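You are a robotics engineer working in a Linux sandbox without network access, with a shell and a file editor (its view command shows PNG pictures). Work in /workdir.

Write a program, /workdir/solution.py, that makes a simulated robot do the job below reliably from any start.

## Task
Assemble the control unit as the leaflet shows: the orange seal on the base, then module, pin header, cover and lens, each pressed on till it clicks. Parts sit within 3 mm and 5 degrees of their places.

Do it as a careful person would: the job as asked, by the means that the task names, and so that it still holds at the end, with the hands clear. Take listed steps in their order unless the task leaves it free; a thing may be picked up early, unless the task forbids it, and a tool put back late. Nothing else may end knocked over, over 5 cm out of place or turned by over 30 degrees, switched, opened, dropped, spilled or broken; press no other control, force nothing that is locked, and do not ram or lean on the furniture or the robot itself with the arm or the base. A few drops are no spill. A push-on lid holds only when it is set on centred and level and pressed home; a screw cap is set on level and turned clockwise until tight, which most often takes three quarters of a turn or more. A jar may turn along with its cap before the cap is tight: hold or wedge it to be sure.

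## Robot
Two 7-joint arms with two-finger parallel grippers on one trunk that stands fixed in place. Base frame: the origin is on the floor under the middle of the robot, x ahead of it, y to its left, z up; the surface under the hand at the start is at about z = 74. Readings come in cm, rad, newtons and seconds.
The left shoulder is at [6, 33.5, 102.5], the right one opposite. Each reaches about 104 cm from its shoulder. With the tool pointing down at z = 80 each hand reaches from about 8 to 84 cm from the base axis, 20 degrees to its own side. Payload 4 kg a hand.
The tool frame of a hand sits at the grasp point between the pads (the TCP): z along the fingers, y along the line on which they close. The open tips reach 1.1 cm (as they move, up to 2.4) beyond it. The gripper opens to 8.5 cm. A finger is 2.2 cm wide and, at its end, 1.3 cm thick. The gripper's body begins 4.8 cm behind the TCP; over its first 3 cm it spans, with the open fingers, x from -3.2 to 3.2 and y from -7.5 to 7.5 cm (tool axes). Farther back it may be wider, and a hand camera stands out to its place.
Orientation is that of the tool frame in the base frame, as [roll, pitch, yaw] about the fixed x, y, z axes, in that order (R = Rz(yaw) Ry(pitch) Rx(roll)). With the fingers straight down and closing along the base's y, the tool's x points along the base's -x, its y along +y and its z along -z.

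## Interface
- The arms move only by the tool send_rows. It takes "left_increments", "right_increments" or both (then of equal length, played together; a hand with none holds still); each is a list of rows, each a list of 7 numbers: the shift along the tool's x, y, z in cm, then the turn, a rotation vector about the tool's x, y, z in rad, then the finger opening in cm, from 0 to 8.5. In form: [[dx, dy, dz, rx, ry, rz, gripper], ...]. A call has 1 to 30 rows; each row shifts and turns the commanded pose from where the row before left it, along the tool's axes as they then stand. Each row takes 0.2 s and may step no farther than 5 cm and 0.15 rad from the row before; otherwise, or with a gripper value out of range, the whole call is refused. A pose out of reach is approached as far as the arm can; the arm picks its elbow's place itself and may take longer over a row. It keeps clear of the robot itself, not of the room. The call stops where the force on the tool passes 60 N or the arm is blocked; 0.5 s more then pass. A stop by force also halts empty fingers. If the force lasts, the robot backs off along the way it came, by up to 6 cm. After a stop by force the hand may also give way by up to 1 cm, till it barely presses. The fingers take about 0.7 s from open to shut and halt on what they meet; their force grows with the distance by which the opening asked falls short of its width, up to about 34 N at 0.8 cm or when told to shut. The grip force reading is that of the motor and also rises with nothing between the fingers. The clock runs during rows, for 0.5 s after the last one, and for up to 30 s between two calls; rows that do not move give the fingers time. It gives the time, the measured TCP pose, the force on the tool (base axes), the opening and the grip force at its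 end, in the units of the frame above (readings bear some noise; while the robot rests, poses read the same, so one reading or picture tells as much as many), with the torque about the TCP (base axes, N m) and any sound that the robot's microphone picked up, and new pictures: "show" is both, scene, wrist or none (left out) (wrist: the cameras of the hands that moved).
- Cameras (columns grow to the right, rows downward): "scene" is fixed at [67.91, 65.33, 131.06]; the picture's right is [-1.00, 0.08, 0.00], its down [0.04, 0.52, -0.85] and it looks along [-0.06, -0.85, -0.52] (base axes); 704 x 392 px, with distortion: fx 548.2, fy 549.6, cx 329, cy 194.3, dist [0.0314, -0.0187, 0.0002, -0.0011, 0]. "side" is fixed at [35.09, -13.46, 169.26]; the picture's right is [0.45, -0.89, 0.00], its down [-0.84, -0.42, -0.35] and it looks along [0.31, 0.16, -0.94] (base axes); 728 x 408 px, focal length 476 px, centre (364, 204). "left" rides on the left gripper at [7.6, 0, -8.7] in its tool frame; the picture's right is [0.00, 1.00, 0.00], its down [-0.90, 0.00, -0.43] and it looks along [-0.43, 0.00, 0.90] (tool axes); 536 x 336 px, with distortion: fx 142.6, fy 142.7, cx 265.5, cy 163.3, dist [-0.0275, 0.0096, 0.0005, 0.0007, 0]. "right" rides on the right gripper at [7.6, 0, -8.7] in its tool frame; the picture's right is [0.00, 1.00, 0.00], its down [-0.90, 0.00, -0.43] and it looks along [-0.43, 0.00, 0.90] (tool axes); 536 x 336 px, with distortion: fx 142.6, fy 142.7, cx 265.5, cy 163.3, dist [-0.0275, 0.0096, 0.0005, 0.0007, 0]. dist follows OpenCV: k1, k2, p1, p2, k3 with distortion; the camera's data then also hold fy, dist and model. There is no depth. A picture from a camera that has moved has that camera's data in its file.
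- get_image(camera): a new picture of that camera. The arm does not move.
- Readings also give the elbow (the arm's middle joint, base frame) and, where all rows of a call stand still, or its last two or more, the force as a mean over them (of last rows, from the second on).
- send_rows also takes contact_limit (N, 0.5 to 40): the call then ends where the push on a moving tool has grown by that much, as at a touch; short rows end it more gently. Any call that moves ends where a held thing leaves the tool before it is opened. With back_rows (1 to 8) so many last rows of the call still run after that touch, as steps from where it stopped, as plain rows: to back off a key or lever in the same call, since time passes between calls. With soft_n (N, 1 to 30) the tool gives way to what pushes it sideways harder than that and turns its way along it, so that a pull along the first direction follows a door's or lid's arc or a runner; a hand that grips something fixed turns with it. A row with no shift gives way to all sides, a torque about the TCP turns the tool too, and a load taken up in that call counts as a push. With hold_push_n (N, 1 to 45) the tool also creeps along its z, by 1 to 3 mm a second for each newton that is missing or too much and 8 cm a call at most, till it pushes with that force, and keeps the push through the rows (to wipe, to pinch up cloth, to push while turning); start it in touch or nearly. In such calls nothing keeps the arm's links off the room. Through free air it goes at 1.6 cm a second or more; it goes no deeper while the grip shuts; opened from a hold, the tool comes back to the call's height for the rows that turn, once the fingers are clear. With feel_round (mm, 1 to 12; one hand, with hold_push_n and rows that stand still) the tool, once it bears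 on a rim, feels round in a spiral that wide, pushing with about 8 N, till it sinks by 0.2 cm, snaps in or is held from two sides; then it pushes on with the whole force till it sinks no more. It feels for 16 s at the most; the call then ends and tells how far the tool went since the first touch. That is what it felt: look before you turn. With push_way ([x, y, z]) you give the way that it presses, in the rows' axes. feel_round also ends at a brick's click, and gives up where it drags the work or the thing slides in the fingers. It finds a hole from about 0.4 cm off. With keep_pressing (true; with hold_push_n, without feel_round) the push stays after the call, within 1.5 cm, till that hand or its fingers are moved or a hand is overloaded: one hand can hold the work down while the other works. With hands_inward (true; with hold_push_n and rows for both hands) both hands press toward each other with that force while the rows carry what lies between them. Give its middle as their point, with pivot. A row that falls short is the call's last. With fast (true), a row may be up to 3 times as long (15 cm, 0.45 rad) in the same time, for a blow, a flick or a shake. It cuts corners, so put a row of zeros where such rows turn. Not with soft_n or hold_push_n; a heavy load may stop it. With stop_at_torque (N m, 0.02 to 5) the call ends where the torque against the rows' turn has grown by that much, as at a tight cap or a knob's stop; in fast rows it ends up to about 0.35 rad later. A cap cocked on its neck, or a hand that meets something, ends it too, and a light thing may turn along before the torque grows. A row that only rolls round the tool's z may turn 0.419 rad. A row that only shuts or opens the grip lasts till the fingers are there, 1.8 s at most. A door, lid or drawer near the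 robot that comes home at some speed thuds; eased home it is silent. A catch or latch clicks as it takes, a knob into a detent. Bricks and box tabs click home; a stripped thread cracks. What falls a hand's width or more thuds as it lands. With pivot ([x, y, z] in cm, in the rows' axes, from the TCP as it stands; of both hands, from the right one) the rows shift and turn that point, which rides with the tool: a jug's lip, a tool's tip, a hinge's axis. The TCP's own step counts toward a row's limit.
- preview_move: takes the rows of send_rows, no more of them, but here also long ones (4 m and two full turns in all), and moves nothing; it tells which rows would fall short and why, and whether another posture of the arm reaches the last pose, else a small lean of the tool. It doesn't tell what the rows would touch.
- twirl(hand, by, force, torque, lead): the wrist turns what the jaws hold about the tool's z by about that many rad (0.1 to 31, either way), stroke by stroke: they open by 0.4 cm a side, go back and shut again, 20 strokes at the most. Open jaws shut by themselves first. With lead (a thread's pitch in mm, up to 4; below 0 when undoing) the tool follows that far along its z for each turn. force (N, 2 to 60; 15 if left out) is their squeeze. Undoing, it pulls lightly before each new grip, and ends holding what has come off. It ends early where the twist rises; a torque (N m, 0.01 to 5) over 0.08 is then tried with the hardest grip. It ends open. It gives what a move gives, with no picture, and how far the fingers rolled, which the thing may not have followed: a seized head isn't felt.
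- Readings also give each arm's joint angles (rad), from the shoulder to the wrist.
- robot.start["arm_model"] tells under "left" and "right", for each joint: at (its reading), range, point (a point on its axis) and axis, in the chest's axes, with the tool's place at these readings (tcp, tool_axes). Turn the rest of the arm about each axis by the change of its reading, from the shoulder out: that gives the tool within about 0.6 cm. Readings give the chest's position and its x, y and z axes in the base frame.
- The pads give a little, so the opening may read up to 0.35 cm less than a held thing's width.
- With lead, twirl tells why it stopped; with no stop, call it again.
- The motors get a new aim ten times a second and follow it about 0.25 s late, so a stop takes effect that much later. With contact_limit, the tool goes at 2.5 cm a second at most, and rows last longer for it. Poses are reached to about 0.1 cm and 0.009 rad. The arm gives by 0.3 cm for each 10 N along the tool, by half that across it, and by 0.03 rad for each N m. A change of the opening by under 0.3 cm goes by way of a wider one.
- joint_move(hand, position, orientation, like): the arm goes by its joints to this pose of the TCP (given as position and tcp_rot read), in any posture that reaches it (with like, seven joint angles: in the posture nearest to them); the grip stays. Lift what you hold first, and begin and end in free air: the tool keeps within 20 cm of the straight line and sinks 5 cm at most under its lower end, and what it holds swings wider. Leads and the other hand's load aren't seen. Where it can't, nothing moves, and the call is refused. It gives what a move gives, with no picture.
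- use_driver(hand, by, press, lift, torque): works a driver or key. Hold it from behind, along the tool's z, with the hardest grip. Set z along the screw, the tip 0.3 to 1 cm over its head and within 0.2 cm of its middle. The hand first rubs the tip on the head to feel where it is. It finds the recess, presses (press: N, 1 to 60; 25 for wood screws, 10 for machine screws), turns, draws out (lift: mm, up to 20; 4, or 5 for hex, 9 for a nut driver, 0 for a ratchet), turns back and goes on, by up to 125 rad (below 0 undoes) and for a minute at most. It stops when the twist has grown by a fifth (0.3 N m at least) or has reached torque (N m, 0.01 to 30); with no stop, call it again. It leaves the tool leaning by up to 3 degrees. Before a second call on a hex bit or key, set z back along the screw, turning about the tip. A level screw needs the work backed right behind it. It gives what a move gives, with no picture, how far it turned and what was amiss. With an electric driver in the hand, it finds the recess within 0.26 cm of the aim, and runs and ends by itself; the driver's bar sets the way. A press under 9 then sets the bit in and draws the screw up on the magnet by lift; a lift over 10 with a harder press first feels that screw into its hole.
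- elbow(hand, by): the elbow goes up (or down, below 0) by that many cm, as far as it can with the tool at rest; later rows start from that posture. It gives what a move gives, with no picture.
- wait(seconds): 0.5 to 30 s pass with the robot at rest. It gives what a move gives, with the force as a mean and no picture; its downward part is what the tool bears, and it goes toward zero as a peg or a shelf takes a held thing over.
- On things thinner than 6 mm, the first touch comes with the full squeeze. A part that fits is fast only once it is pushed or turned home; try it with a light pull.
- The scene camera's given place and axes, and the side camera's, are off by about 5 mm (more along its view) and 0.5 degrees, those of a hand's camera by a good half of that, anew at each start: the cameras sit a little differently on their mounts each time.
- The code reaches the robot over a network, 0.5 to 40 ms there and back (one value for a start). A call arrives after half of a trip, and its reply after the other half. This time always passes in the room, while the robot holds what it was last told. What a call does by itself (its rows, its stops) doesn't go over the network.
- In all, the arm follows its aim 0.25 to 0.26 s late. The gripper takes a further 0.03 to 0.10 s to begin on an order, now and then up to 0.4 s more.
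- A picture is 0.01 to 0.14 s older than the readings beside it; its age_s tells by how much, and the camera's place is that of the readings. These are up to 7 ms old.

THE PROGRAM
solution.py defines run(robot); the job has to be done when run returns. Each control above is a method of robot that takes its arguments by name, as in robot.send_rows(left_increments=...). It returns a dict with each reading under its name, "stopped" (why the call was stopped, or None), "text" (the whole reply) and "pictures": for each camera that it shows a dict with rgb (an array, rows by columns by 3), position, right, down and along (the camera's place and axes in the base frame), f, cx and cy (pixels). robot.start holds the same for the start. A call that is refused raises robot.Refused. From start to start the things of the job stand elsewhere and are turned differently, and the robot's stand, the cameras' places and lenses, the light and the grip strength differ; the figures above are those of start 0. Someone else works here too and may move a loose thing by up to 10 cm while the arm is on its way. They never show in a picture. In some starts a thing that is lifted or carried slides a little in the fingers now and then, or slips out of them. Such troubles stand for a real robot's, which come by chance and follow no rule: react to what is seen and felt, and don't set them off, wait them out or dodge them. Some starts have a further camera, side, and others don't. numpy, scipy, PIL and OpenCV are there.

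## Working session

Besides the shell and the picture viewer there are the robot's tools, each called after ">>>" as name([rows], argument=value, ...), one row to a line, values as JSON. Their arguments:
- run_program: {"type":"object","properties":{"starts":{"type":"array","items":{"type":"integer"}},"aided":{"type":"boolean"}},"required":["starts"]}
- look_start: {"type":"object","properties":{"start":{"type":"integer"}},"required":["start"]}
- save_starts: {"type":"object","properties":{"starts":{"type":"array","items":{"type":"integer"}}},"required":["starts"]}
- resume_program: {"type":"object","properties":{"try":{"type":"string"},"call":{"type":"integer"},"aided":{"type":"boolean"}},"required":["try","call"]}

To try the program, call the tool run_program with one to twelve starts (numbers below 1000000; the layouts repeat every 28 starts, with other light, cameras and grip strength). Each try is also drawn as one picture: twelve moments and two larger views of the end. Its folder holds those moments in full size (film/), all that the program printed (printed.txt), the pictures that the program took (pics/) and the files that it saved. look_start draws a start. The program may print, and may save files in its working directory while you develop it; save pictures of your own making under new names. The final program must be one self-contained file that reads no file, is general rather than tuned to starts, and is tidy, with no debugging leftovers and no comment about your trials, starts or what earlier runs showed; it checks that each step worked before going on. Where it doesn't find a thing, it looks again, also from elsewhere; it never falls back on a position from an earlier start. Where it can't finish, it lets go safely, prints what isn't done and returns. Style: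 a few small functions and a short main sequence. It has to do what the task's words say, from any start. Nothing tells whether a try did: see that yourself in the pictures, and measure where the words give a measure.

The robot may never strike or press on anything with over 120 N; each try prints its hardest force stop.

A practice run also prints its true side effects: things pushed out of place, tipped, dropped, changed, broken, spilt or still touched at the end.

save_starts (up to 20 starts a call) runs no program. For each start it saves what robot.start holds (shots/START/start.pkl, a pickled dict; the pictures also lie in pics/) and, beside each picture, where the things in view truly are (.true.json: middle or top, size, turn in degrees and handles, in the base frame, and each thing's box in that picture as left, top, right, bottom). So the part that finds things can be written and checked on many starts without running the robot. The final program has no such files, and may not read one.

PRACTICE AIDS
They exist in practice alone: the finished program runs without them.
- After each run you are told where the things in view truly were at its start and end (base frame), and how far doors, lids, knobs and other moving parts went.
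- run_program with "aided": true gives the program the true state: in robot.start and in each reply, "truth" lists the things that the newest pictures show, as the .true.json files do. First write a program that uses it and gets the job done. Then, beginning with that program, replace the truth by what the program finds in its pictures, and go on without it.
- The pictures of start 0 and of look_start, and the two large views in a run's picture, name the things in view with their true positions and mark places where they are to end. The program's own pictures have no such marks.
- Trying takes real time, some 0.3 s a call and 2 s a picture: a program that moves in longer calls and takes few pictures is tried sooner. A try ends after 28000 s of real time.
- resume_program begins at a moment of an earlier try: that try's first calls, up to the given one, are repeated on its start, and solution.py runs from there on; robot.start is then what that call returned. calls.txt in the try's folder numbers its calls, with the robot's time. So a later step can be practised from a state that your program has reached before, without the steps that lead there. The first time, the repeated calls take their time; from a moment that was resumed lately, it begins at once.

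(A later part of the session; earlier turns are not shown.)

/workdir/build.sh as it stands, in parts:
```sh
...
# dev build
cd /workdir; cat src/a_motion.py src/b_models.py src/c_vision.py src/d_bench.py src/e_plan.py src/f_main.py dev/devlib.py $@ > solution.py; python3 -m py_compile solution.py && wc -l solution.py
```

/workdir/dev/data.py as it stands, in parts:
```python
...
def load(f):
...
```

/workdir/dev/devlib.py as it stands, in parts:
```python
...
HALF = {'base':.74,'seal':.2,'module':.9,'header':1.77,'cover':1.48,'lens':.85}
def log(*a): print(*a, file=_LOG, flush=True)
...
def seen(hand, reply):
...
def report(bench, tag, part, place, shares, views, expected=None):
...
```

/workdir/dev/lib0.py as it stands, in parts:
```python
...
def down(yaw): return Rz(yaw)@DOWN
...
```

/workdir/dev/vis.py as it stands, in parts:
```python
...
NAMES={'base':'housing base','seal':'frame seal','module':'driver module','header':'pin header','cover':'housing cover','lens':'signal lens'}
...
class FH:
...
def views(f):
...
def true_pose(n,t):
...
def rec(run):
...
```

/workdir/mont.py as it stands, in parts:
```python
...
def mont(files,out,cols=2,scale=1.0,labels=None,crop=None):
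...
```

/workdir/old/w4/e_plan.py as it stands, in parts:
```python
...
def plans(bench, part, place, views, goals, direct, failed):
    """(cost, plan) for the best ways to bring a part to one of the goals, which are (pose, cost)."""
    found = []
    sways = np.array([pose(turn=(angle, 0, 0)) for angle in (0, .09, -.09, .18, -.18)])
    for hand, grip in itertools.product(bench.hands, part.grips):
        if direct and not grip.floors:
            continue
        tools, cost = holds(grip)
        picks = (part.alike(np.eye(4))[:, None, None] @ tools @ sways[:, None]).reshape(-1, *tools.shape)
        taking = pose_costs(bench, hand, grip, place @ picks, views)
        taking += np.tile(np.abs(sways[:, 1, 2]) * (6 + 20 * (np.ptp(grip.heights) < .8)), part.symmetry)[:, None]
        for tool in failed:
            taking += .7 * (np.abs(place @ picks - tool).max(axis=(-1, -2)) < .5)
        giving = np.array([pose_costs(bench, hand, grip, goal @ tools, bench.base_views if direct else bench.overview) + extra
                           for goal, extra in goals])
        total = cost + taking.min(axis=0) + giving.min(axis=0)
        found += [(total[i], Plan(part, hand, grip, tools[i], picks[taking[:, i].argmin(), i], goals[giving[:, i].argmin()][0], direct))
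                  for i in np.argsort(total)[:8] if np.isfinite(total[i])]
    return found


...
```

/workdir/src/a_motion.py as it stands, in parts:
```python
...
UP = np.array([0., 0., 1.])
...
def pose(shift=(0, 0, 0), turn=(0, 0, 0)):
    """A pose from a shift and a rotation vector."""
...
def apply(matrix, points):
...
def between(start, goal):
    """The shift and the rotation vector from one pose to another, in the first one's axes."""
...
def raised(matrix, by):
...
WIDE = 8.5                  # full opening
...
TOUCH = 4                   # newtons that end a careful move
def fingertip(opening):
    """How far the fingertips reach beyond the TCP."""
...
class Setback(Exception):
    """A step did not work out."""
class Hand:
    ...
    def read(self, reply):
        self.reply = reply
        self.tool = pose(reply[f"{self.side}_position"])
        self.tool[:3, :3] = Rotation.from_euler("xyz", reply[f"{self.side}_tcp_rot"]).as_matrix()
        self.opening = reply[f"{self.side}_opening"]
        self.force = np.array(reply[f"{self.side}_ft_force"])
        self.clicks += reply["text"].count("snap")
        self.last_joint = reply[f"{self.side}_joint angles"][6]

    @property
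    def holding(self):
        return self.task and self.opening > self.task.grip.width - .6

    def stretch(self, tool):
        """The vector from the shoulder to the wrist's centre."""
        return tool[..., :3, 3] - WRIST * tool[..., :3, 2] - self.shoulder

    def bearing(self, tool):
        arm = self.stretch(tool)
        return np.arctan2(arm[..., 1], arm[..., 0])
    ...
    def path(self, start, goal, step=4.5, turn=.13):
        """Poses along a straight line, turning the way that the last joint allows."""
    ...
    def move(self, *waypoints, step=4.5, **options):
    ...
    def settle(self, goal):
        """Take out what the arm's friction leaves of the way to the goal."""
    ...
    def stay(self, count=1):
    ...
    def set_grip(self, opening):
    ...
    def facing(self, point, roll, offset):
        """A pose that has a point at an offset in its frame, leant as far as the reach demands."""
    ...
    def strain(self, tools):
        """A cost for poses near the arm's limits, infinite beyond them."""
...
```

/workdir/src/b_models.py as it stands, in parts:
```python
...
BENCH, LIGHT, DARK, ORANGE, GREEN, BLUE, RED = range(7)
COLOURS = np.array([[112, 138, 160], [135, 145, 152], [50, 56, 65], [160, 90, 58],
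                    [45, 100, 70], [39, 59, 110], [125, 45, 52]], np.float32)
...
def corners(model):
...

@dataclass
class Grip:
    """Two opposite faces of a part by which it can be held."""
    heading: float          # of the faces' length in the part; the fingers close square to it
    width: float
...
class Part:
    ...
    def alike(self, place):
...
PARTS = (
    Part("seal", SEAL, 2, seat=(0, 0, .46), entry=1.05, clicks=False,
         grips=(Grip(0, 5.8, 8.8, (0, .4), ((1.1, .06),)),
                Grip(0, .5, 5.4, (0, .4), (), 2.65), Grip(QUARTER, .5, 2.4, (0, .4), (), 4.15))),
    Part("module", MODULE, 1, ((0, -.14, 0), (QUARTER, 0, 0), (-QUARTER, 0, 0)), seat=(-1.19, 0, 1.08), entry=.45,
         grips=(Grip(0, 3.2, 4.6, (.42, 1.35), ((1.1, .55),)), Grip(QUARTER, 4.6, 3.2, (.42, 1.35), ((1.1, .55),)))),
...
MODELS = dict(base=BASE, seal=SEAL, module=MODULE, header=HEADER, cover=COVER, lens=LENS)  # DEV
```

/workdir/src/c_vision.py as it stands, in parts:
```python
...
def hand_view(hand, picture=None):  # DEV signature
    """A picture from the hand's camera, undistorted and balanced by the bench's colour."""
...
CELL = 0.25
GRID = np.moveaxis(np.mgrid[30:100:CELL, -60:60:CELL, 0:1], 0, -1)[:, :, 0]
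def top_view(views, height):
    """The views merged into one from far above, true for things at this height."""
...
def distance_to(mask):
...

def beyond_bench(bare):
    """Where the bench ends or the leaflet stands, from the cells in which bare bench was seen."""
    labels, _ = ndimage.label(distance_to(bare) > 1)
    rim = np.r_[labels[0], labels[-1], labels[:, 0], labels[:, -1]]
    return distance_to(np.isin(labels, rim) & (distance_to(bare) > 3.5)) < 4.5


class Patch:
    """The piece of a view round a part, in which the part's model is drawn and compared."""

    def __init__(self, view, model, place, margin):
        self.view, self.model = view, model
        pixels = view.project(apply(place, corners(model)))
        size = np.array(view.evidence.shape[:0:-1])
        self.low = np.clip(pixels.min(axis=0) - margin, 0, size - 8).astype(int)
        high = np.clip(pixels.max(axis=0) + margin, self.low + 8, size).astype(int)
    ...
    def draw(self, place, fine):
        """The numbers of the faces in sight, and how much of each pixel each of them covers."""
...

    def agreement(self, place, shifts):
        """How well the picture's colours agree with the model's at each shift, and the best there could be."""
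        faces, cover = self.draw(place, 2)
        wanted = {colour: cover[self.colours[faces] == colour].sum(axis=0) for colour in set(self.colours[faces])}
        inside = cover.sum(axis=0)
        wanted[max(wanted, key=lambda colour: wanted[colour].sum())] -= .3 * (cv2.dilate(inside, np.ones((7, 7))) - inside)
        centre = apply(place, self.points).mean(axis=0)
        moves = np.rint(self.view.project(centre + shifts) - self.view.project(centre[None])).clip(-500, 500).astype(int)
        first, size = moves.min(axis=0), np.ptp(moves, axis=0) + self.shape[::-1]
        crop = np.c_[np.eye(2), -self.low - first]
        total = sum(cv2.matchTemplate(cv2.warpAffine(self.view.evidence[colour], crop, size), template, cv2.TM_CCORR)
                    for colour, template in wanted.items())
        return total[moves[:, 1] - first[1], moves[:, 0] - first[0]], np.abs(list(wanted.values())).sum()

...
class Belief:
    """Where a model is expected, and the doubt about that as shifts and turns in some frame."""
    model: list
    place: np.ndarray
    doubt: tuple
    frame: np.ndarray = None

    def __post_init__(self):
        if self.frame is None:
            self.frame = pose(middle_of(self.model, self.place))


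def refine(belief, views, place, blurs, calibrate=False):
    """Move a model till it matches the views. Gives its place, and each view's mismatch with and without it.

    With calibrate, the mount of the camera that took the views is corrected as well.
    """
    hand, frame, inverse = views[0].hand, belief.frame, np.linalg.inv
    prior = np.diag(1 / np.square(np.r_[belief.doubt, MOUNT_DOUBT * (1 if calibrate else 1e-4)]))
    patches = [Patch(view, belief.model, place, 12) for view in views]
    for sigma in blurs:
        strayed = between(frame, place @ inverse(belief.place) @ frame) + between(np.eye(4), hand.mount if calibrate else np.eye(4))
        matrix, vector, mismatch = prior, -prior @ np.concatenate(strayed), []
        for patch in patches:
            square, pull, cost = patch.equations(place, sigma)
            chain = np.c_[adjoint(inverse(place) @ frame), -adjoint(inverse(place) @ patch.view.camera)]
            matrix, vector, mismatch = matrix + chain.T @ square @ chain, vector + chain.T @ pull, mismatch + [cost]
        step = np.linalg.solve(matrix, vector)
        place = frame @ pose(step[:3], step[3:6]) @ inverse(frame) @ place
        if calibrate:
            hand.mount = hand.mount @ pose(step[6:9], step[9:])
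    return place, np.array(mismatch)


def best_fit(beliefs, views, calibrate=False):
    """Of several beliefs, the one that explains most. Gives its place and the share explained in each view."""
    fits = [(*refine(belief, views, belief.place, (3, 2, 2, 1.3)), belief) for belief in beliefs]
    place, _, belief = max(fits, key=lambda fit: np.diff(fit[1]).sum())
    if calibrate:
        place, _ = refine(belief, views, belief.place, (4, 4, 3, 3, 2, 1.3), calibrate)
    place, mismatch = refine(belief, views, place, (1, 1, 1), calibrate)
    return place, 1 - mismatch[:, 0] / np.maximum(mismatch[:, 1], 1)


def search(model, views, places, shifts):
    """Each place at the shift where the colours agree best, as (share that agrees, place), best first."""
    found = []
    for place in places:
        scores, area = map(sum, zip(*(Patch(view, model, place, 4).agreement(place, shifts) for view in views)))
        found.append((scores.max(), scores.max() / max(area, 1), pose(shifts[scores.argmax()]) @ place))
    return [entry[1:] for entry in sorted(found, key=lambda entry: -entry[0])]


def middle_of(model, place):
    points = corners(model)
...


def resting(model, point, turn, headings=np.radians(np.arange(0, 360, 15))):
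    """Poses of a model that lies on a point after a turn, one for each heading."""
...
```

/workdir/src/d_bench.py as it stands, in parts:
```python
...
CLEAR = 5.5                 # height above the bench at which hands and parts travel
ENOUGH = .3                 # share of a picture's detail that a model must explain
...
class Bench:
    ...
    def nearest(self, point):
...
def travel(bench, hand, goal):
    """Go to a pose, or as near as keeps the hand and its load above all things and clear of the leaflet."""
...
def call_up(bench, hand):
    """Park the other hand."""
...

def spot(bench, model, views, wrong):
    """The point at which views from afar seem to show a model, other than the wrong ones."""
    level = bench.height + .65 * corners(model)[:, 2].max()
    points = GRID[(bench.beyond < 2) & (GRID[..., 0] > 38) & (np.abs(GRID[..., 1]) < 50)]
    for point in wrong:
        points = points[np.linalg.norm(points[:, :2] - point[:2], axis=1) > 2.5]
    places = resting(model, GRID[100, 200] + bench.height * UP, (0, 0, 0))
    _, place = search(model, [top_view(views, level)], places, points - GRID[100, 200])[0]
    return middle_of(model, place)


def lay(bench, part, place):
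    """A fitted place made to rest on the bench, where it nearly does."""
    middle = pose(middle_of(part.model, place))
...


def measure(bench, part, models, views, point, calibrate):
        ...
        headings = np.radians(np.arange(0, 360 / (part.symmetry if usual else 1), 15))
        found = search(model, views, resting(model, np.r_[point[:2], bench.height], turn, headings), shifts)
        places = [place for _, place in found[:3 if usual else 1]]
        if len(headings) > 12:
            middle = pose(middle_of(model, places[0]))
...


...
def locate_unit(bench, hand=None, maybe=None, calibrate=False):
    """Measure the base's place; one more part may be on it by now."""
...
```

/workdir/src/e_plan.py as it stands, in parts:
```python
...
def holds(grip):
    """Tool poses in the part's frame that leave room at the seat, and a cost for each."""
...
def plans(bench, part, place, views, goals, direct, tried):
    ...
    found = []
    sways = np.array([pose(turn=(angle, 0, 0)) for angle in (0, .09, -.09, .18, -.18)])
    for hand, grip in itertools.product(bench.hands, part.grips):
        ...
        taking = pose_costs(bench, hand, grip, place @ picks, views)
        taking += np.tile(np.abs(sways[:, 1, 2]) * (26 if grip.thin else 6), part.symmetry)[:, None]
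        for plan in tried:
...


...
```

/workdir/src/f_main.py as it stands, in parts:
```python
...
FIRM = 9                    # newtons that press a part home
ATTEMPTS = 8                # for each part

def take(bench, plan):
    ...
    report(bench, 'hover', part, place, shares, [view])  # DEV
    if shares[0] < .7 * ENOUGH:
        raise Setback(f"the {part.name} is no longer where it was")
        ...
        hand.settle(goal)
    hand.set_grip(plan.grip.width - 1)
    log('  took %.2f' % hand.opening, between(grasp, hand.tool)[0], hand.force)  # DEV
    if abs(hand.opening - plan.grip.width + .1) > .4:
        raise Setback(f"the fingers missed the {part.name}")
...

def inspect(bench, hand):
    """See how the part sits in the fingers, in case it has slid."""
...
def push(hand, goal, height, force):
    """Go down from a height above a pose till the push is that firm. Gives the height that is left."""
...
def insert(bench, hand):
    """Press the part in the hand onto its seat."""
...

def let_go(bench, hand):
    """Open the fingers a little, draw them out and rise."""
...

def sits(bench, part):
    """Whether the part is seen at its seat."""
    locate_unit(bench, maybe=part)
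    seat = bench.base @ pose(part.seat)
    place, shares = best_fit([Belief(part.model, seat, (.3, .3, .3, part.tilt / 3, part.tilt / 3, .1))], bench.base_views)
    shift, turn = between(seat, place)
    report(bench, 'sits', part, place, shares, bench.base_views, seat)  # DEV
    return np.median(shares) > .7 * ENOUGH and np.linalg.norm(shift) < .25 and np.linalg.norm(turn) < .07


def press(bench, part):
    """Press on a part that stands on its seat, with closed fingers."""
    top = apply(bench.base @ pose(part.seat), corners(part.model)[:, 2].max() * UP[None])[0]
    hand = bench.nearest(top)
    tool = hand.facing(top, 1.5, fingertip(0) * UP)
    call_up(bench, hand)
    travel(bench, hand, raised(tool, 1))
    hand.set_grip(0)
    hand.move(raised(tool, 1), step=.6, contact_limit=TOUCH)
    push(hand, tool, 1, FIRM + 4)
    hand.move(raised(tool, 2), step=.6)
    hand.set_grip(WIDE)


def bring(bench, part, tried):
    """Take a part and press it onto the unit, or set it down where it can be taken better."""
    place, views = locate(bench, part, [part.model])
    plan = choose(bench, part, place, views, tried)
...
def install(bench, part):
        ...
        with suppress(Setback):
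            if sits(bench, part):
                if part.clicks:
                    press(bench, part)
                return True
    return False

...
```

```bash
cd /workdir && cat dev/data.py; cat > /tmp/a.py <<'E'
import sys,json,glob;sys.path.insert(0,'/workdir/dev')
from vis import *
exec(open('/workdir/src/d_bench.py').read());exec(open('/workdir/src/e_plan.py').read())
class H(Hand):
    def __init__(s,side):
        s.side=side;s.sign=1 if side=='left' else -1;s.shoulder=np.array([6,33.5*s.sign,102.5]);s.tool=None
hands=[H('left'),H('right')]
HO={(p.name,i):holds(g) for p in PARTS for i,g in enumerate(p.grips)}
def best(part,place,sw):
    b=np.inf
    for h in hands:
        for i,g in enumerate(part.grips):
            tools,cost=HO[part.name,i]
            for a in sw:
                for al in part.alike(place):
                    t=al@tools@pose(turn=(a,0,0))
                    b=min(b,(cost+np.maximum(h.strain(t),h.strain(raised(t,CLEAR)))).min())
    return b
# reach map: largest x at which every heading can be picked without sway
for part in PARTS:
    for y in (0,15,30):
        row=[]
        for x in (72,75,78,81,84,87):
            c=[best(part,p,(0,)) for p in resting(part.model,np.array([x,y,74.]),(0,0,0),np.radians(np.arange(0,180,15)))]
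            row.append('%d:%.1f'%(x,max(c))+('(%d)'%np.isinf(c).sum() if np.isinf(c).any() else ''))
        print(part.name,y,' '.join(row))
for s in range(28):
    T={}
    for f in glob.glob(f'/workdir/shots/{s}/**/*.true.json',recursive=True):
        j=json.load(open(f));j=j.get('things',j) if isinstance(j,dict) else j
        T.update({t['name']:t for t in j})
    o=[]
    for p in PARTS:
        t=T.get(NAMES[p.name])
        if t and t['centre'][0]>74: o.append('%s %s %d: %.1f'%(p.name,t['centre'][:2],t['yaw'],best(p,true_pose(p.name,t),(0,))))
    if o: print(s,'; '.join(o))
E
python3 /tmp/a.py
```

```text
import pickle,cv2,glob,numpy as np,re
np.set_printoptions(precision=2,suppress=True,linewidth=170)
def runs(pat='runs/01[0-9]_start*/views.pkl'): return sorted(glob.glob(pat),key=lambda f:int(re.search(r'start(\d+)',f)[1]))
def num(f): return int(re.search(r'start(\d+)',f)[1])
def load(f):
    D=pickle.load(open(f,'rb'))
    for d in D: d['pic']['rgb']=cv2.imdecode(d['pic']['rgb'],1)
    return D
def px(pic,P):
    q=(np.array(P)-pic['position'])@np.stack([pic['right'],pic['down'],pic['along']],1)
    return q[...,:2]/q[...,2:]*pic['f']+[pic['cx'],pic['cy']]
def crop(d,name,r,s):
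    u=px(d['pic'],d['truth'][name]['centre']).astype(int)
    im=cv2.getRectSubPix(d['pic']['rgb'],(2*r,2*r),(float(u[0]),float(u[1])))
    return cv2.resize(im,None,fx=s,fy=s,interpolation=cv2.INTER_CUBIC)
seal 0 72:1.2 75:2.2 78:3.3 81:4.1 84:inf(3) 87:inf(5)
seal 15 72:0.0 75:0.5 78:1.4 81:3.0 84:3.7 87:inf(1)
seal 30 72:0.0 75:0.0 78:0.6 81:2.1 84:3.2 87:3.9
module 0 72:0.5 75:0.8 78:1.1 81:1.6 84:2.1 87:2.5
module 15 72:0.0 75:0.2 78:0.5 81:1.1 84:1.8 87:2.4
module 30 72:0.0 75:0.0 78:0.2 81:0.7 84:1.3 87:2.0
header 0 72:0.3 75:0.6 78:0.8 81:0.9 84:1.3 87:1.7
header 15 72:0.0 75:0.1 78:0.3 81:0.6 84:0.9 87:1.3
header 30 72:0.0 75:0.0 78:0.2 81:0.4 84:0.6 87:0.9
cover 0 72:0.8 75:1.3 78:2.2 81:inf(1) 84:inf(1) 87:inf(3)
cover 15 72:0.2 75:0.7 78:1.5 81:inf(1) 84:inf(1) 87:inf(3)
cover 30 72:0.2 75:0.2 78:1.0 81:inf(2) 84:inf(3) 87:inf(3)
lens 0 72:0.2 75:0.3 78:0.3 81:0.4 84:0.6 87:0.7
lens 15 72:0.1 75:0.1 78:0.2 81:0.3 84:0.4 87:0.5
lens 30 72:0.1 75:0.1 78:0.1 81:0.2 84:0.3 87:0.4
6 cover [75.3, -4.2] -133: 0.6
8 lens [74.2, -3.9] 152: 0.2
9 cover [77.9, 1.8] 17: 0.8
12 header [76.2, 0.1] -173: 0.3
14 module [74.3, -13.9] -116: 0.5
16 seal [78.2, -7.2] -34: 2.1; header [77.7, -17.8] -86: 0.3
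17 module [74.7, 2.6] -130: 0.6; header [75.4, 19.0] 118: 0.1
19 lens [75.4, 1.5] -115: 0.3
20 module [76.8, -7.1] -76: 0.5
21 module [78.4, -3.9] -114: 1.3
22 header [78.6, 32.3] 179: 0.1
23 seal [77.8, 36.2] -172: 0.6; header [82.8, -0.2] -152: 0.6; lens [75.4, -22.5] 12: 0.1
25 lens [74.6, 8.4] -176: 0.2
26 header [82.0, 5.7] 143: 0.5; lens [75.9, -5.0] -84: 0.2
```

```bash
cd /workdir && cat > dev/ed.py <<'E'
def sub(f,a,b):
    f='/workdir/src/'+f;s=open(f).read(); assert s.count(a)==1,(f,a,s.count(a)); open(f,'w').write(s.replace(a,b))
def swap(f,start,end,new):
    f='/workdir/src/'+f;s=open(f).read();a=s.index(start);b=s.index(end,a+1) if end else len(s);open(f,'w').write(s[:a]+new+s[b:])
E
python3 - <<'E'
import sys;sys.path.insert(0,'/workdir/dev')
from ed import *
f='c_vision.py'
swap(f,'def beyond_bench(','class Patch','''def beyond_bench(bare):
    """Where the bench ends or the leaflet stands: the wide areas in which no bare bench was seen."""
    size = int(12 / CELL)
    return ndimage.maximum_filter(ndimage.uniform_filter(np.float32(bare), size) < .04, size + 2)


''')
swap(f,'    def agreement(','        centre = apply(place, self.points)','''    def layers(self, place):
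        """How much of each pixel each of the model's colours covers, and the main colour."""
        faces, cover = self.draw(place, 2)
        layers = {colour: cover[self.colours[faces] == colour].sum(axis=0) for colour in set(self.colours[faces])}
        return layers, max(layers, key=lambda colour: layers[colour].sum())

    def has_colour(self, place):
        """Whether the picture shows the model's main colour where it should."""
        layers, main = self.layers(place)
        return layers[main][self.view.classes[self.box] == main].sum() > .55 * layers[main].sum()

    def agreement(self, place, shifts):
        """How well the picture's colours agree with the model's at each shift, and the best there could be."""
        wanted, main = self.layers(place)
        inside = sum(wanted.values())
        wanted[main] -= .3 * (cv2.dilate(inside, np.ones((7, 7))) - inside)
''')
swap(f,'def best_fit(','def search(','''def best_fit(beliefs, views, calibrate=False):
    """Of several beliefs, the one that explains most. Gives its place and the share explained in each view."""
    fits = [(*refine(belief, views, belief.place, (3, 2, 2, 1.3)), belief) for belief in beliefs]
    place, _, belief = max(fits, key=lambda fit: np.diff(fit[1]).sum())
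    if calibrate:
        place, _ = refine(belief, views, belief.place, (4, 4, 3, 3, 2, 1.3), calibrate)
    place, mismatch = refine(belief, views, place, (1, 1, 1), calibrate)
    coloured = [Patch(view, belief.model, place, 4).has_colour(place) for view in views]
    return place, coloured * (1 - mismatch[:, 0] / np.maximum(mismatch[:, 1], 1))


''')
swap(f,'def search(','def middle_of(','''def search(model, views, places, shifts):
    """Each place at the shift where the colours agree best, the best first."""
    found = []
    for place in places:
        scores = sum(Patch(view, model, place, 4).agreement(place, shifts) for view in views)
        found.append((scores.max(), pose(shifts[scores.argmax()]) @ place))
    return [place for _, place in sorted(found, key=lambda entry: -entry[0])]


''')
sub(f,"first[0]], np.abs(list(wanted.values())).sum()","first[0]]")
sub(f,"at each shift, and the best there could be.","at each shift.")
swap(f,'    frame: np.ndarray = None','def refine(','''

''')
sub(f,'"""Where a model is expected, and the doubt about that as shifts and turns in some frame."""','"""Where a model is expected, and the doubt about that as shifts and turns about its middle."""')
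sub(f,"hand, frame, inverse = views[0].hand, belief.frame, np.linalg.inv","hand, frame, inverse = views[0].hand, pose(middle_of(belief.model, belief.place)), np.linalg.inv")
f='d_bench.py'
swap(f,'def spot(','def lay(','''def spot(bench, model, views, wrong):
    """The point on the bench at which views from afar seem to show a model, other than the wrong ones."""
    top = top_view(views, bench.height + .65 * corners(model)[:, 2].max())
    top.evidence[:, bench.beyond > 0] = -1
    points = GRID[(bench.beyond == 0) & (np.abs(GRID[..., 1]) < 50)]
    for point in wrong:
        points = points[np.linalg.norm(points[:, :2] - point[:2], axis=1) > 2.5]
    places = resting(model, GRID[100, 200] + bench.height * UP, (0, 0, 0))
    return middle_of(model, search(model, [top], places, points - GRID[100, 200])[0])


''')
sub(f,'''        found = search(model, views, resting(model, np.r_[point[:2], bench.height], turn, headings), shifts)
        places = [place for _, place in found[:3 if usual else 1]]
''','''        places = resting(model, np.r_[point[:2], bench.height], turn, headings)
        places = search(model, views, places, shifts)[:3 if usual else 1]
''')
f='b_models.py'
swap(f,'\n    @property\n    def thin','\n\n@dataclass\nclass Part','')
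f='e_plan.py'
sub(f,"for angle in (0, .09, -.09, .18, -.18)])","for angle in ((0,) if direct else (0, .09, -.09, .18, -.18))])")
sub(f,"(26 if grip.thin else 6)","(6 + 20 * (np.ptp(grip.heights) < .8))")
f='a_motion.py'
sub(f,"self.opening > self.task.grip.width - .6","self.opening > self.grip + .2")
f='f_main.py'
swap(f,'def inspect(','def let_go(','''def push(hand, goal, force):
    """Go down to a pose, and beyond it, till the push is that firm. Gives the height that is left."""
    hand.stay(2)
    idle = hand.force[2]
    for level in np.arange(hand.tool[2, 3] - goal[2, 3] - .4, -1, -.4):
        missing = force - (hand.force[2] - idle)
        if missing < 2 or not hand.move(raised(goal, level), step=.1, contact_limit=min(missing, force)):
            break
    log('  pushed', between(goal, hand.tool)[0], '%.1f' % (hand.force[2] - idle), hand.clicks, hand.reply['stopped'])  # DEV
    return hand.tool[2, 3] - goal[2, 3]


def circle_down(hand, goal):
    """Come down in a narrowing spiral, so that the seal slips over the collar of the base."""
    turns = np.linspace(0, 1, 28)
    offsets = np.c_[.42 * (1 - turns) * np.cos(21 * turns), .42 * (1 - turns) * np.sin(21 * turns), .8 - .45 * turns]
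    hand.move(raised(goal, .8), step=.2, contact_limit=TOUCH)
    hand.move(*[pose(offset) @ goal for offset in offsets], contact_limit=2 * FIRM)


def insert(bench, hand):
    """Press the part in the hand onto its seat, till it clicks or at least stands in it."""
    plan, clicks = hand.task, hand.clicks
    part, hover = plan.part, plan.part.entry + .8
    for _ in range(3):
        locate_unit(bench, hand)
        plan.goal = min(part.alike(bench.base @ pose(part.seat)), key=lambda seat: np.linalg.norm(between(seat, plan.goal)[1]))
        goal = plan.goal @ plan.hold
        travel(bench, hand, goal)
        hand.move(raised(goal, hover), step=.6, contact_limit=TOUCH)
        hand.settle(raised(goal, hover))
        peek(bench, hand)  # DEV
        if not part.clicks:
            circle_down(hand, goal)
        left = push(hand, goal, FIRM if part.clicks else TOUCH)
        if hand.clicks > clicks or abs(left) < .25:
            return
        hand.move(raised(hand.tool, hover), step=.5)
    raise Setback(f"the {part.name} does not go home")


def set_down(bench, hand):
    """Stand the part in the hand on the bench."""
    goal = hand.task.goal @ hand.task.hold
    travel(bench, hand, goal)
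    if hand.move(raised(goal, 1), step=.6, contact_limit=TOUCH):
        push(hand, goal, 3)


''')
swap(f,'def sits(','def bring(','''def sits(bench, part):
    """Whether the part is seen at its seat; one that has yet to click may stand a little proud."""
    locate_unit(bench, maybe=part)
    seat = bench.base @ pose(part.seat)
    place, shares = best_fit([Belief(part.model, seat, (.3, .3, .3, part.tilt / 3, part.tilt / 3, .1))], bench.base_views)
    shift, turn = np.linalg.norm(between(seat, place), axis=1) / (3 if part.clicks else 1)
    report(bench, 'sits', part, place, shares, bench.base_views, seat)  # DEV
    return np.median(shares) > ENOUGH and shift < .17 and turn < .04


def press(bench, part):
    """Press with closed fingers on a part that stands in its seat; True if it clicks or is all the way down."""
    top = apply(bench.base @ pose(part.seat), corners(part.model)[:, 2].max() * UP[None])[0]
    hand = bench.nearest(top)
    tool, clicks = hand.facing(top, 1.5, fingertip(0) * UP), hand.clicks
    call_up(bench, hand)
    travel(bench, hand, raised(tool, 1))
    hand.set_grip(0)
    hand.move(raised(tool, 1), step=.6, contact_limit=TOUCH)
    hand.settle(raised(tool, 1))
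    left = push(hand, tool, FIRM + 4)
    hand.move(raised(tool, 2), step=.6)
    hand.set_grip(WIDE)
    return hand.clicks > clicks or abs(left) < .05


''')
sub(f,'''            if sits(bench, part):
                if part.clicks:
                    press(bench, part)
                return True
''','''            if sits(bench, part) and (not part.clicks or press(bench, part)):
                return True
''')
sub(f,"hand.set_grip(plan.grip.width - 1)","hand.set_grip(plan.grip.width - SQUEEZE)")
sub(f,"if abs(hand.opening - plan.grip.width + .1) > .4:","if abs(hand.opening - plan.grip.width) > .3:")
sub(f,"ATTEMPTS = 8 ","SQUEEZE = .55               # how much less than a part's width the fingers are asked for\nATTEMPTS = 8 ")
sub(f,"if shares[0] < .7 * ENOUGH:","if shares[0] < ENOUGH:")
sub(f,"between(grasp, hand.tool)[0], hand.force)","between(grasp, hand.tool)[0], hand.force, hand.reply[hand.side + '_gripper_force'])")
E
cat >> dev/devlib.py <<'E'
def peek(bench, hand):
    if not _TRUTH: return
    seen(hand, hand.robot.get_image(camera=hand.side)); plan = hand.task
    t, b = _TRUTH[NAMES[plan.part.name]], _TRUTH[NAMES['base']]
    seat = pose(b['centre'], np.radians(b['yaw']) * UP) @ pose(plan.part.seat)
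    mine = apply(hand.tool @ np.linalg.inv(plan.hold), HALF[plan.part.name] * UP[None])[0]; per = 360 / plan.part.symmetry
    log('  truly off', apply(np.linalg.inv(seat), np.array([t['centre']]))[0, :2], 'slid %.2f' % (mine[2] - t['centre'][2]), 'tilt', t['tilt'], 'yaw %.0f' % ((t['yaw'] - b['yaw'] + per / 2) % per - per / 2))
E
./build.sh
cat > /tmp/a.py <<'E'
import sys;sys.path.insert(0,'/workdir/dev')
from vis import *
exec(open('/workdir/src/d_bench.py').read())
ims=[]
for s in (0,1,2,3,4,5,6,8,13,26):
    P,R=rec(f'015_start{s}');vs=[]
    for d in P[:6]:
        h=FH();h.balance=np.ones(3);h.tool=d['tool'];vs.append(hand_view(h,d['pic']))
    top=top_view(vs,74.0);bare=top.evidence[BENCH]>0
    b=type('B',(),{})();b.height=74.;b.beyond=distance_to(~beyond_bench(bare))
    im=COLOURS[top.evidence.argmax(0)].astype(np.uint8);im[b.beyond>0]//=2;ims.append(im[::-1,::-1].copy())
    print(s,[round(float(np.linalg.norm(spot(b,m,vs,[])[:2]-P[5]['truth'][NAMES[n]]['centre'][:2])),1) for n,m in MODELS.items()])
mont(ims,'pics/m.png',4,.8)
E
python3 /tmp/a.py
```

```text
1149 solution.py
0 [0.2, 0.3, 0.3, 0.3, 0.1, 0.4]
1 [0.3, 0.3, 0.2, 0.0, 0.3, 0.3]
2 [0.5, 0.4, 0.9, 0.2, 0.5, 0.3]
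3 [0.4, 0.7, 0.4, 0.1, 0.1, 0.2]
4 [0.1, 0.3, 0.3, 0.2, 0.6, 0.3]
5 [0.0, 0.6, 0.2, 0.1, 0.9, 0.2]
6 [0.2, 0.2, 0.3, 0.1, 0.3, 0.1]
8 [0.1, 0.2, 0.1, 0.2, 0.1, 0.1]
13 [0.2, 0.3, 0.5, 0.4, 0.5, 0.2]
26 [0.4, 0.1, 0.2, 0.6, 0.4, 0.4]
```

View /workdir/pics/m.png

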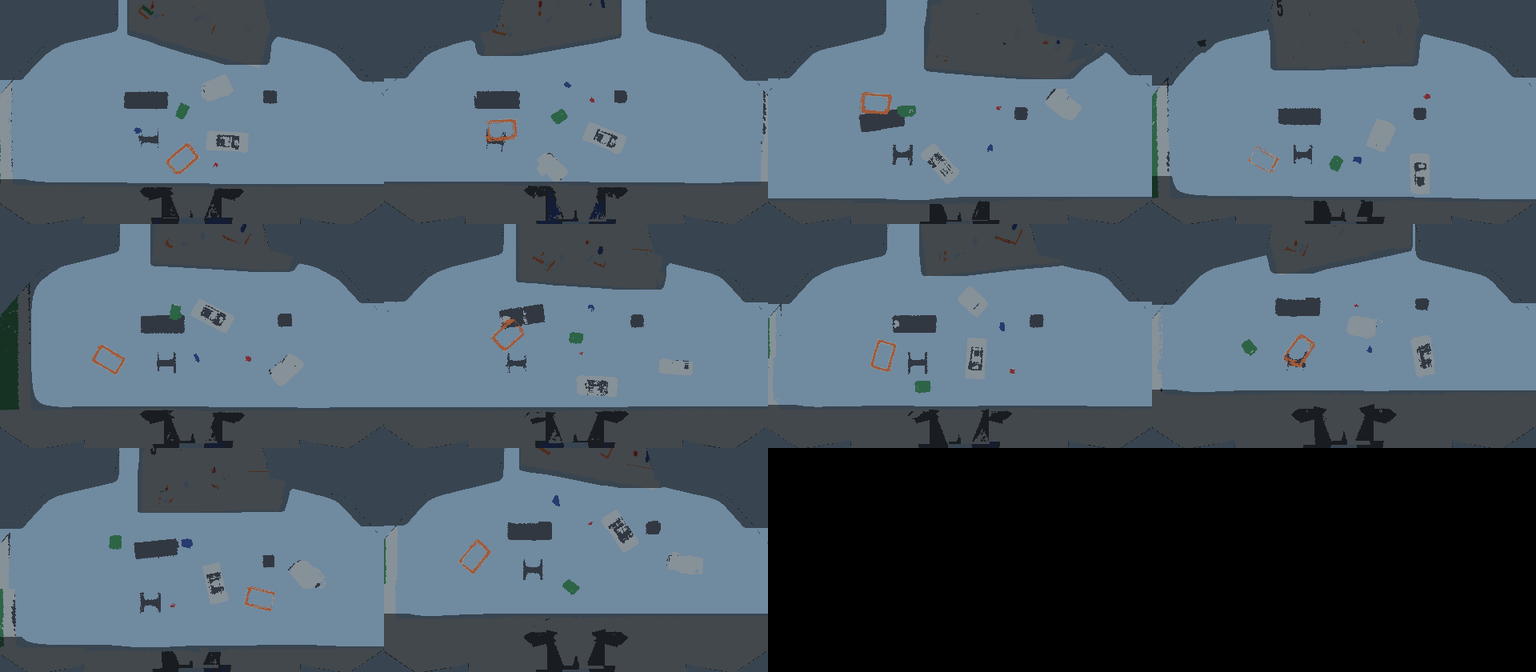

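>>> run_program(starts=[0,1,2,3,5,6,8,9,13,24,26], aided=true)

```text
start 0: the program ran to its end; ended at 509 s after 304 calls; force stops 0; side effects: none; picture: runs/016_start0/film.png
truly, at the start (base frame, cm): housing base middle [56.0, -11.0, 74.7], turned -93.0 degrees; frame seal middle [50.5, 2.8, 74.2], turned 130.0 degrees; driver module middle [65.2, 2.8, 74.8], turned 156.0 degrees; pin header middle [60.0, 15.6, 76.8], turned 126.0 degrees; housing cover middle [71.9, -7.7, 75.5], turned 113.0 degrees; signal lens middle [49.1, -7.5, 74.8], turned -137.0 degrees; seal rest middle [56.5, 13.0, 74.5], turned -90.0 degrees; header stand middle [68.5, 14.0, 74.6], turned -90.0 degrees; lens stand middle [69.5, -24.0, 74.6], turned -90.0 degrees
truly, at the end (base frame, cm): housing base middle [55.8, -10.6, 74.7], turned -95.0 degrees; frame seal middle [55.9, -10.6, 74.7], turned 85.0 degrees; driver module middle [55.9, -9.4, 76.0], turned -95.0 degrees; pin header middle [55.6, -13.3, 76.8], turned -95.0 degrees; housing cover middle [55.8, -10.6, 76.4], turned -94.0 degrees; signal lens middle [55.9, -9.1, 78.2], turned -141.0 degrees
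The control unit is assembled.

start 1: the program ran to its end; ended at 541 s after 341 calls; force stops 0; side effects: none; picture: runs/016_start1/film.png
truly, at the start (base frame, cm): housing base middle [56.8, -9.0, 74.7], turned -112.0 degrees; frame seal middle [59.3, 22.5, 74.9], turned -87.0 degrees; driver module middle [63.3, 4.7, 74.8], turned -54.0 degrees; pin header middle [73.2, 2.5, 75.8], turned -35.0 degrees; housing cover middle [48.2, 7.1, 75.5], turned -139.0 degrees; signal lens middle [68.4, -5.3, 74.8], turned 40.0 degrees; seal rest middle [55.7, 24.7, 74.5], turned -96.0 degrees; header stand middle [68.5, 24.0, 74.6], turned -90.0 degrees; lens stand middle [69.5, -14.0, 74.6], turned -90.0 degrees
truly, at the end (base frame, cm): housing base middle [51.4, -9.2, 74.7], turned -115.0 degrees; frame seal middle [51.3, -9.2, 74.7], turned -115.0 degrees; driver module middle [51.9, -8.1, 76.0], turned -115.0 degrees; pin header middle [50.2, -11.6, 76.8], turned -115.0 degrees; housing cover middle [51.4, -9.2, 76.4], turned -115.0 degrees; signal lens middle [52.0, -7.8, 78.2], turned -30.0 degrees; seal rest middle [55.7, 24.7, 74.5], turned -96.0 degrees
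The control unit is assembled.

start 2: the program ran to its end; ended at 771 s after 477 calls; force stops 0; side effects: none; picture: runs/016_start2/film.png
truly, at the start (base frame, cm): housing base middle [48.8, 6.2, 74.7], turned 42.0 degrees; frame seal middle [67.8, 26.2, 74.5], turned 86.0 degrees; driver module middle [65.3, 16.2, 75.0], turned -89.0 degrees; pin header middle [53.9, -9.1, 75.8], turned -119.0 degrees; housing cover middle [67.6, -30.9, 75.5], turned 52.0 degrees; signal lens middle [66.3, -12.0, 74.8], turned -106.0 degrees; seal rest middle [51.5, 18.0, 74.5], turned -90.0 degrees; header stand middle [62.1, 24.3, 74.6], turned -81.0 degrees; lens stand middle [64.5, -19.0, 74.6], turned -90.0 degrees
truly, at the end (base frame, cm): housing base middle [48.9, 6.2, 74.7], turned 42.0 degrees; frame seal middle [48.8, 6.2, 74.7], turned -137.0 degrees; driver module middle [48.0, 5.4, 76.0], turned 43.0 degrees; pin header middle [50.9, 8.1, 76.8], turned -138.0 degrees; housing cover middle [48.9, 6.2, 76.4], turned 42.0 degrees; signal lens middle [47.8, 5.2, 78.2], turned -171.0 degrees; seal rest middle [51.5, 18.0, 74.5], turned -90.0 degrees; lens stand middle [64.5, -19.0, 74.6], turned -90.0 degrees; header stand middle [62.1, 24.3, 74.6], turned -81.0 degrees; control unit leaflet middle [86.6, -11.4, 87.3], turned -95.0 degrees
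Trying again: the seal has slipped out of the fingers.
Trying again: the seal has slipped out of the fingers.
Trying again: the lens has slipped out of the fingers.
The control unit is assembled.

start 3: the program ran to its end; ended at 495 s after 311 calls; force stops 0; side effects: none; picture: runs/016_start3/film.png
truly, at the start (base frame, cm): housing base middle [45.8, -23.9, 74.7], turned 1.0 degrees; frame seal middle [49.8, 25.7, 74.2], turned 60.0 degrees; driver module middle [49.0, 2.2, 74.8], turned -27.0 degrees; pin header middle [50.4, -4.5, 75.8], turned -6.0 degrees; housing cover middle [57.8, -11.3, 75.5], turned 158.0 degrees; signal lens middle [69.7, -25.7, 74.8], turned 97.0 degrees; seal rest middle [51.5, 13.0, 74.5], turned -90.0 degrees; header stand middle [63.5, 14.0, 74.6], turned -90.0 degrees; lens stand middle [64.5, -24.0, 74.6], turned -90.0 degrees; control unit leaflet middle [89.2, 0.0, 87.3], turned -88.0 degrees
truly, at the end (base frame, cm): housing base middle [45.7, -24.0, 74.7], turned 1.0 degrees; frame seal middle [45.7, -24.0, 74.7], turned 1.0 degrees; driver module middle [44.5, -24.0, 76.0], turned 2.0 degrees; pin header middle [48.4, -23.9, 76.8], turned 2.0 degrees; housing cover middle [45.7, -24.0, 76.4], turned 2.0 degrees; signal lens middle [44.2, -24.0, 78.2], turned 80.0 degrees; lens stand middle [64.5, -24.0, 74.6], turned -90.0 degrees; seal rest middle [51.5, 13.0, 74.5], turned -90.0 degrees
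The control unit is assembled.

start 5: the program ran to its end; ended at 816 s after 502 calls; force stops 0; side effects: none; picture: runs/016_start5/film.png
truly, at the start (base frame, cm): housing base middle [49.5, -6.7, 74.7], turned -93.0 degrees; frame seal middle [65.2, 20.4, 74.9], turned 131.0 degrees; driver module middle [64.3, -0.2, 74.8], turned 85.0 degrees; pin header middle [73.3, -5.3, 75.8], turned 83.0 degrees; housing cover middle [55.4, -29.9, 75.5], turned -94.0 degrees; signal lens middle [59.7, -1.7, 74.8], turned 159.0 degrees; seal rest middle [56.5, 18.0, 74.5], turned -90.0 degrees; lens stand middle [69.5, -19.0, 74.6], turned -90.0 degrees; header stand middle [71.0, 16.5, 74.6], turned -81.0 degrees
truly, at the end (base frame, cm): housing base middle [49.2, -6.5, 74.7], turned -93.0 degrees; frame seal middle [49.3, -6.6, 74.7], turned 87.0 degrees; driver module middle [49.3, -5.3, 76.0], turned -93.0 degrees; pin header middle [49.1, -9.2, 76.8], turned 87.0 degrees; housing cover middle [49.2, -6.5, 76.4], turned -93.0 degrees; signal lens middle [49.3, -5.0, 78.2], turned 68.0 degrees; seal rest middle [56.5, 18.0, 74.5], turned -90.0 degrees
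Trying again: the seal has slipped out of the fingers.
Trying again: the module has slipped out of the fingers.
Trying again: the module has slipped out of the fingers.
The control unit is assembled.

start 6: the program ran to its end; ended at 687 s after 413 calls; force stops 0; side effects: none; picture: runs/016_start6/film.png
truly, at the start (base frame, cm): housing base middle [57.9, -5.2, 74.7], turned 177.0 degrees; frame seal middle [58.7, 23.6, 74.2], turned 163.0 degrees; driver module middle [49.3, 11.3, 74.8], turned 91.0 degrees; pin header middle [67.7, -13.2, 75.8], turned -87.0 degrees; housing cover middle [75.3, -4.2, 75.5], turned -133.0 degrees; signal lens middle [54.0, -16.3, 74.8], turned -62.0 degrees; seal rest middle [56.5, 13.0, 74.5], turned -90.0 degrees; header stand middle [68.5, 14.0, 74.6], turned -90.0 degrees; lens stand middle [69.5, -24.0, 74.6], turned -90.0 degrees
truly, at the end (base frame, cm): housing base middle [58.2, -5.0, 74.7], turned 177.0 degrees; frame seal middle [58.2, -5.0, 74.7], turned -3.0 degrees; driver module middle [59.4, -5.0, 76.0], turned 177.0 degrees; pin header middle [55.5, -4.8, 76.8], turned 177.0 degrees; housing cover middle [58.2, -5.0, 76.4], turned 177.0 degrees; signal lens middle [59.7, -5.0, 78.2], turned 98.0 degrees
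Trying again: the module has slipped out of the fingers.
Trying again: the module has slipped out of the fingers.
The control unit is assembled.

start 8: the program ran to its end; ended at 1797 s after 1009 calls; force stops 0; side effects: none; picture: runs/016_start8/film.png
truly, at the start (base frame, cm): housing base middle [58.6, -24.5, 74.7], turned 10.0 degrees; frame seal middle [60.3, 13.6, 75.1], turned -36.0 degrees; driver module middle [61.3, 28.8, 74.8], turned -139.0 degrees; pin header middle [60.9, -7.8, 75.8], turned -112.0 degrees; housing cover middle [67.5, -5.4, 75.5], turned -99.0 degrees; signal lens middle [74.2, -3.9, 74.8], turned 152.0 degrees; seal rest middle [56.6, 14.5, 74.5], turned -92.0 degrees; header stand middle [73.5, 14.0, 74.6], turned -90.0 degrees; lens stand middle [74.5, -24.0, 74.6], turned -90.0 degrees
truly, at the end (base frame, cm): housing base middle [58.6, -24.5, 74.7], turned 10.0 degrees; frame seal middle [57.5, -5.6, 76.1], turned 8.0 degrees; driver module middle [61.3, 28.8, 74.8], turned -139.0 degrees; pin header middle [60.9, -7.8, 75.8], turned -112.0 degrees; housing cover middle [67.5, -5.4, 75.5], turned -99.0 degrees; signal lens middle [74.2, -3.9, 74.8], turned 152.0 degrees; seal rest middle [56.6, 14.5, 74.5], turned -92.0 degrees
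Trying again: the seal has slipped out of the fingers.
Trying again: the seal is not to be seen.
Trying again: the seal is not to be seen.
Trying again: the seal is not to be seen.
Trying again: the seal is not to be seen.
Trying again: the seal is not to be seen.
Trying again: the seal is not to be seen.
Not fitted: seal, module, header, cover, lens.

start 9: the program ran to its end; ended at 487 s after 317 calls; force stops 0; side effects: none; picture: runs/016_start9/film.png
truly, at the start (base frame, cm): housing base middle [52.9, 10.5, 74.7], turned -59.0 degrees; frame seal middle [53.1, 24.8, 74.2], turned -81.0 degrees; driver module middle [64.6, 7.3, 74.8], turned 107.0 degrees; pin header middle [73.0, 40.8, 75.8], turned 112.0 degrees; housing cover middle [77.9, 1.8, 75.5], turned 17.0 degrees; signal lens middle [56.7, -3.8, 74.8], turned -3.0 degrees; seal rest middle [61.5, 28.0, 74.5], turned -90.0 degrees; header stand middle [73.5, 29.0, 74.6], turned -90.0 degrees; lens stand middle [74.5, -9.0, 74.6], turned -90.0 degrees
truly, at the end (base frame, cm): housing base middle [53.1, 10.4, 74.7], turned -59.0 degrees; frame seal middle [53.1, 10.4, 74.7], turned -59.0 degrees; driver module middle [52.5, 11.4, 76.0], turned -59.0 degrees; pin header middle [54.5, 8.1, 76.8], turned 121.0 degrees; housing cover middle [53.1, 10.4, 76.4], turned -59.0 degrees; signal lens middle [52.4, 11.7, 78.2], turned -63.0 degrees; seal rest middle [61.6, 28.0, 74.5], turned -89.0 degrees
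The control unit is assembled.

start 13: the program ran to its end; ended at 473 s after 310 calls; force stops 0; side effects: none; picture: runs/016_start13/film.png
truly, at the start (base frame, cm): housing base middle [57.6, -7.2, 74.7], turned 12.0 degrees; frame seal middle [52.7, -21.2, 74.2], turned 76.0 degrees; driver module middle [70.3, 23.1, 74.8], turned -179.0 degrees; pin header middle [70.0, 1.6, 74.7], turned 93.0 degrees; housing cover middle [60.5, -34.7, 75.5], turned -140.0 degrees; signal lens middle [50.8, 5.8, 74.8], turned -143.0 degrees; seal rest middle [51.5, 13.0, 74.5], turned -90.0 degrees; header stand middle [68.3, 11.2, 74.6], turned -84.0 degrees; lens stand middle [64.5, -24.0, 74.6], turned -90.0 degrees
truly, at the end (base frame, cm): housing base middle [57.5, -7.6, 74.7], turned 11.0 degrees; frame seal middle [57.5, -7.6, 74.7], turned 11.0 degrees; driver module middle [56.3, -7.8, 76.0], turned 11.0 degrees; pin header middle [60.1, -7.1, 76.8], turned -169.0 degrees; housing cover middle [57.5, -7.6, 76.4], turned 11.0 degrees; signal lens middle [56.0, -7.9, 78.2], turned -143.0 degrees; lens stand middle [64.5, -24.0, 74.6], turned -90.0 degrees; seal rest middle [51.5, 13.0, 74.5], turned -90.0 degrees
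The control unit is assembled.

start 24: the program ran to its end; ended at 909 s after 592 calls; force stops 0; side effects: none; picture: runs/016_start24/film.png
truly, at the start (base frame, cm): housing base middle [61.6, -21.9, 74.7], turned -86.0 degrees; frame seal middle [54.2, 2.2, 74.2], turned -43.0 degrees; driver module middle [47.7, 23.7, 75.2], turned 134.0 degrees; pin header middle [66.1, 15.9, 76.4], turned -87.0 degrees; housing cover middle [67.8, -0.9, 75.5], turned 33.0 degrees; signal lens middle [64.2, -10.6, 74.8], turned -60.0 degrees; lens stand middle [69.5, -14.0, 74.6], turned -90.0 degrees; seal rest middle [52.4, 25.3, 74.5], turned -121.0 degrees; header stand middle [68.3, 14.8, 74.6], turned -121.0 degrees
truly, at the end (base frame, cm): housing base middle [62.0, -21.6, 74.7], turned -87.0 degrees; frame seal middle [61.9, -21.6, 74.7], turned -87.0 degrees; driver module middle [61.9, -20.4, 76.0], turned -87.0 degrees; pin header middle [62.1, -24.3, 76.8], turned -88.0 degrees; housing cover middle [62.0, -21.6, 76.4], turned -87.0 degrees; signal lens middle [61.9, -20.1, 78.2], turned -148.0 degrees; seal rest middle [52.4, 25.3, 74.5], turned -120.0 degrees
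Trying again: the seal has slipped out of the fingers.
Trying again: the module does not go home.
Trying again: the module does not go home.
Trying again: the module has slipped out of the fingers.
The control unit is assembled.

start 26: the program ran to its end; ended at 712 s after 440 calls; force stops 0; side effects: none; picture: runs/016_start26/film.png
truly, at the start (base frame, cm): housing base middle [73.5, -13.8, 74.7], turned 33.0 degrees; frame seal middle [65.8, 31.2, 74.2], turned 139.0 degrees; driver module middle [56.3, 1.4, 74.8], turned -131.0 degrees; pin header middle [82.0, 5.7, 75.8], turned 143.0 degrees; housing cover middle [64.0, -32.7, 75.5], turned -94.0 degrees; signal lens middle [75.9, -5.0, 74.8], turned -84.0 degrees; lens stand middle [74.5, -24.0, 74.6], turned -90.0 degrees; seal rest middle [61.5, 13.0, 74.5], turned -90.0 degrees
truly, at the end (base frame, cm): housing base middle [68.4, -14.3, 74.7], turned 31.0 degrees; frame seal middle [68.4, -14.3, 74.7], turned -150.0 degrees; driver module middle [67.3, -14.9, 76.0], turned 30.0 degrees; pin header middle [70.7, -12.9, 76.8], turned 31.0 degrees; housing cover middle [68.4, -14.3, 76.4], turned 31.0 degrees; signal lens middle [67.1, -15.0, 78.2], turned -69.0 degrees
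Trying again: the seal has slipped out of the fingers.
Trying again: the seal has slipped out of the fingers.
Trying again: the module has slipped out of the fingers.
Trying again: the cover has slipped out of the fingers.
The control unit is assembled.
```

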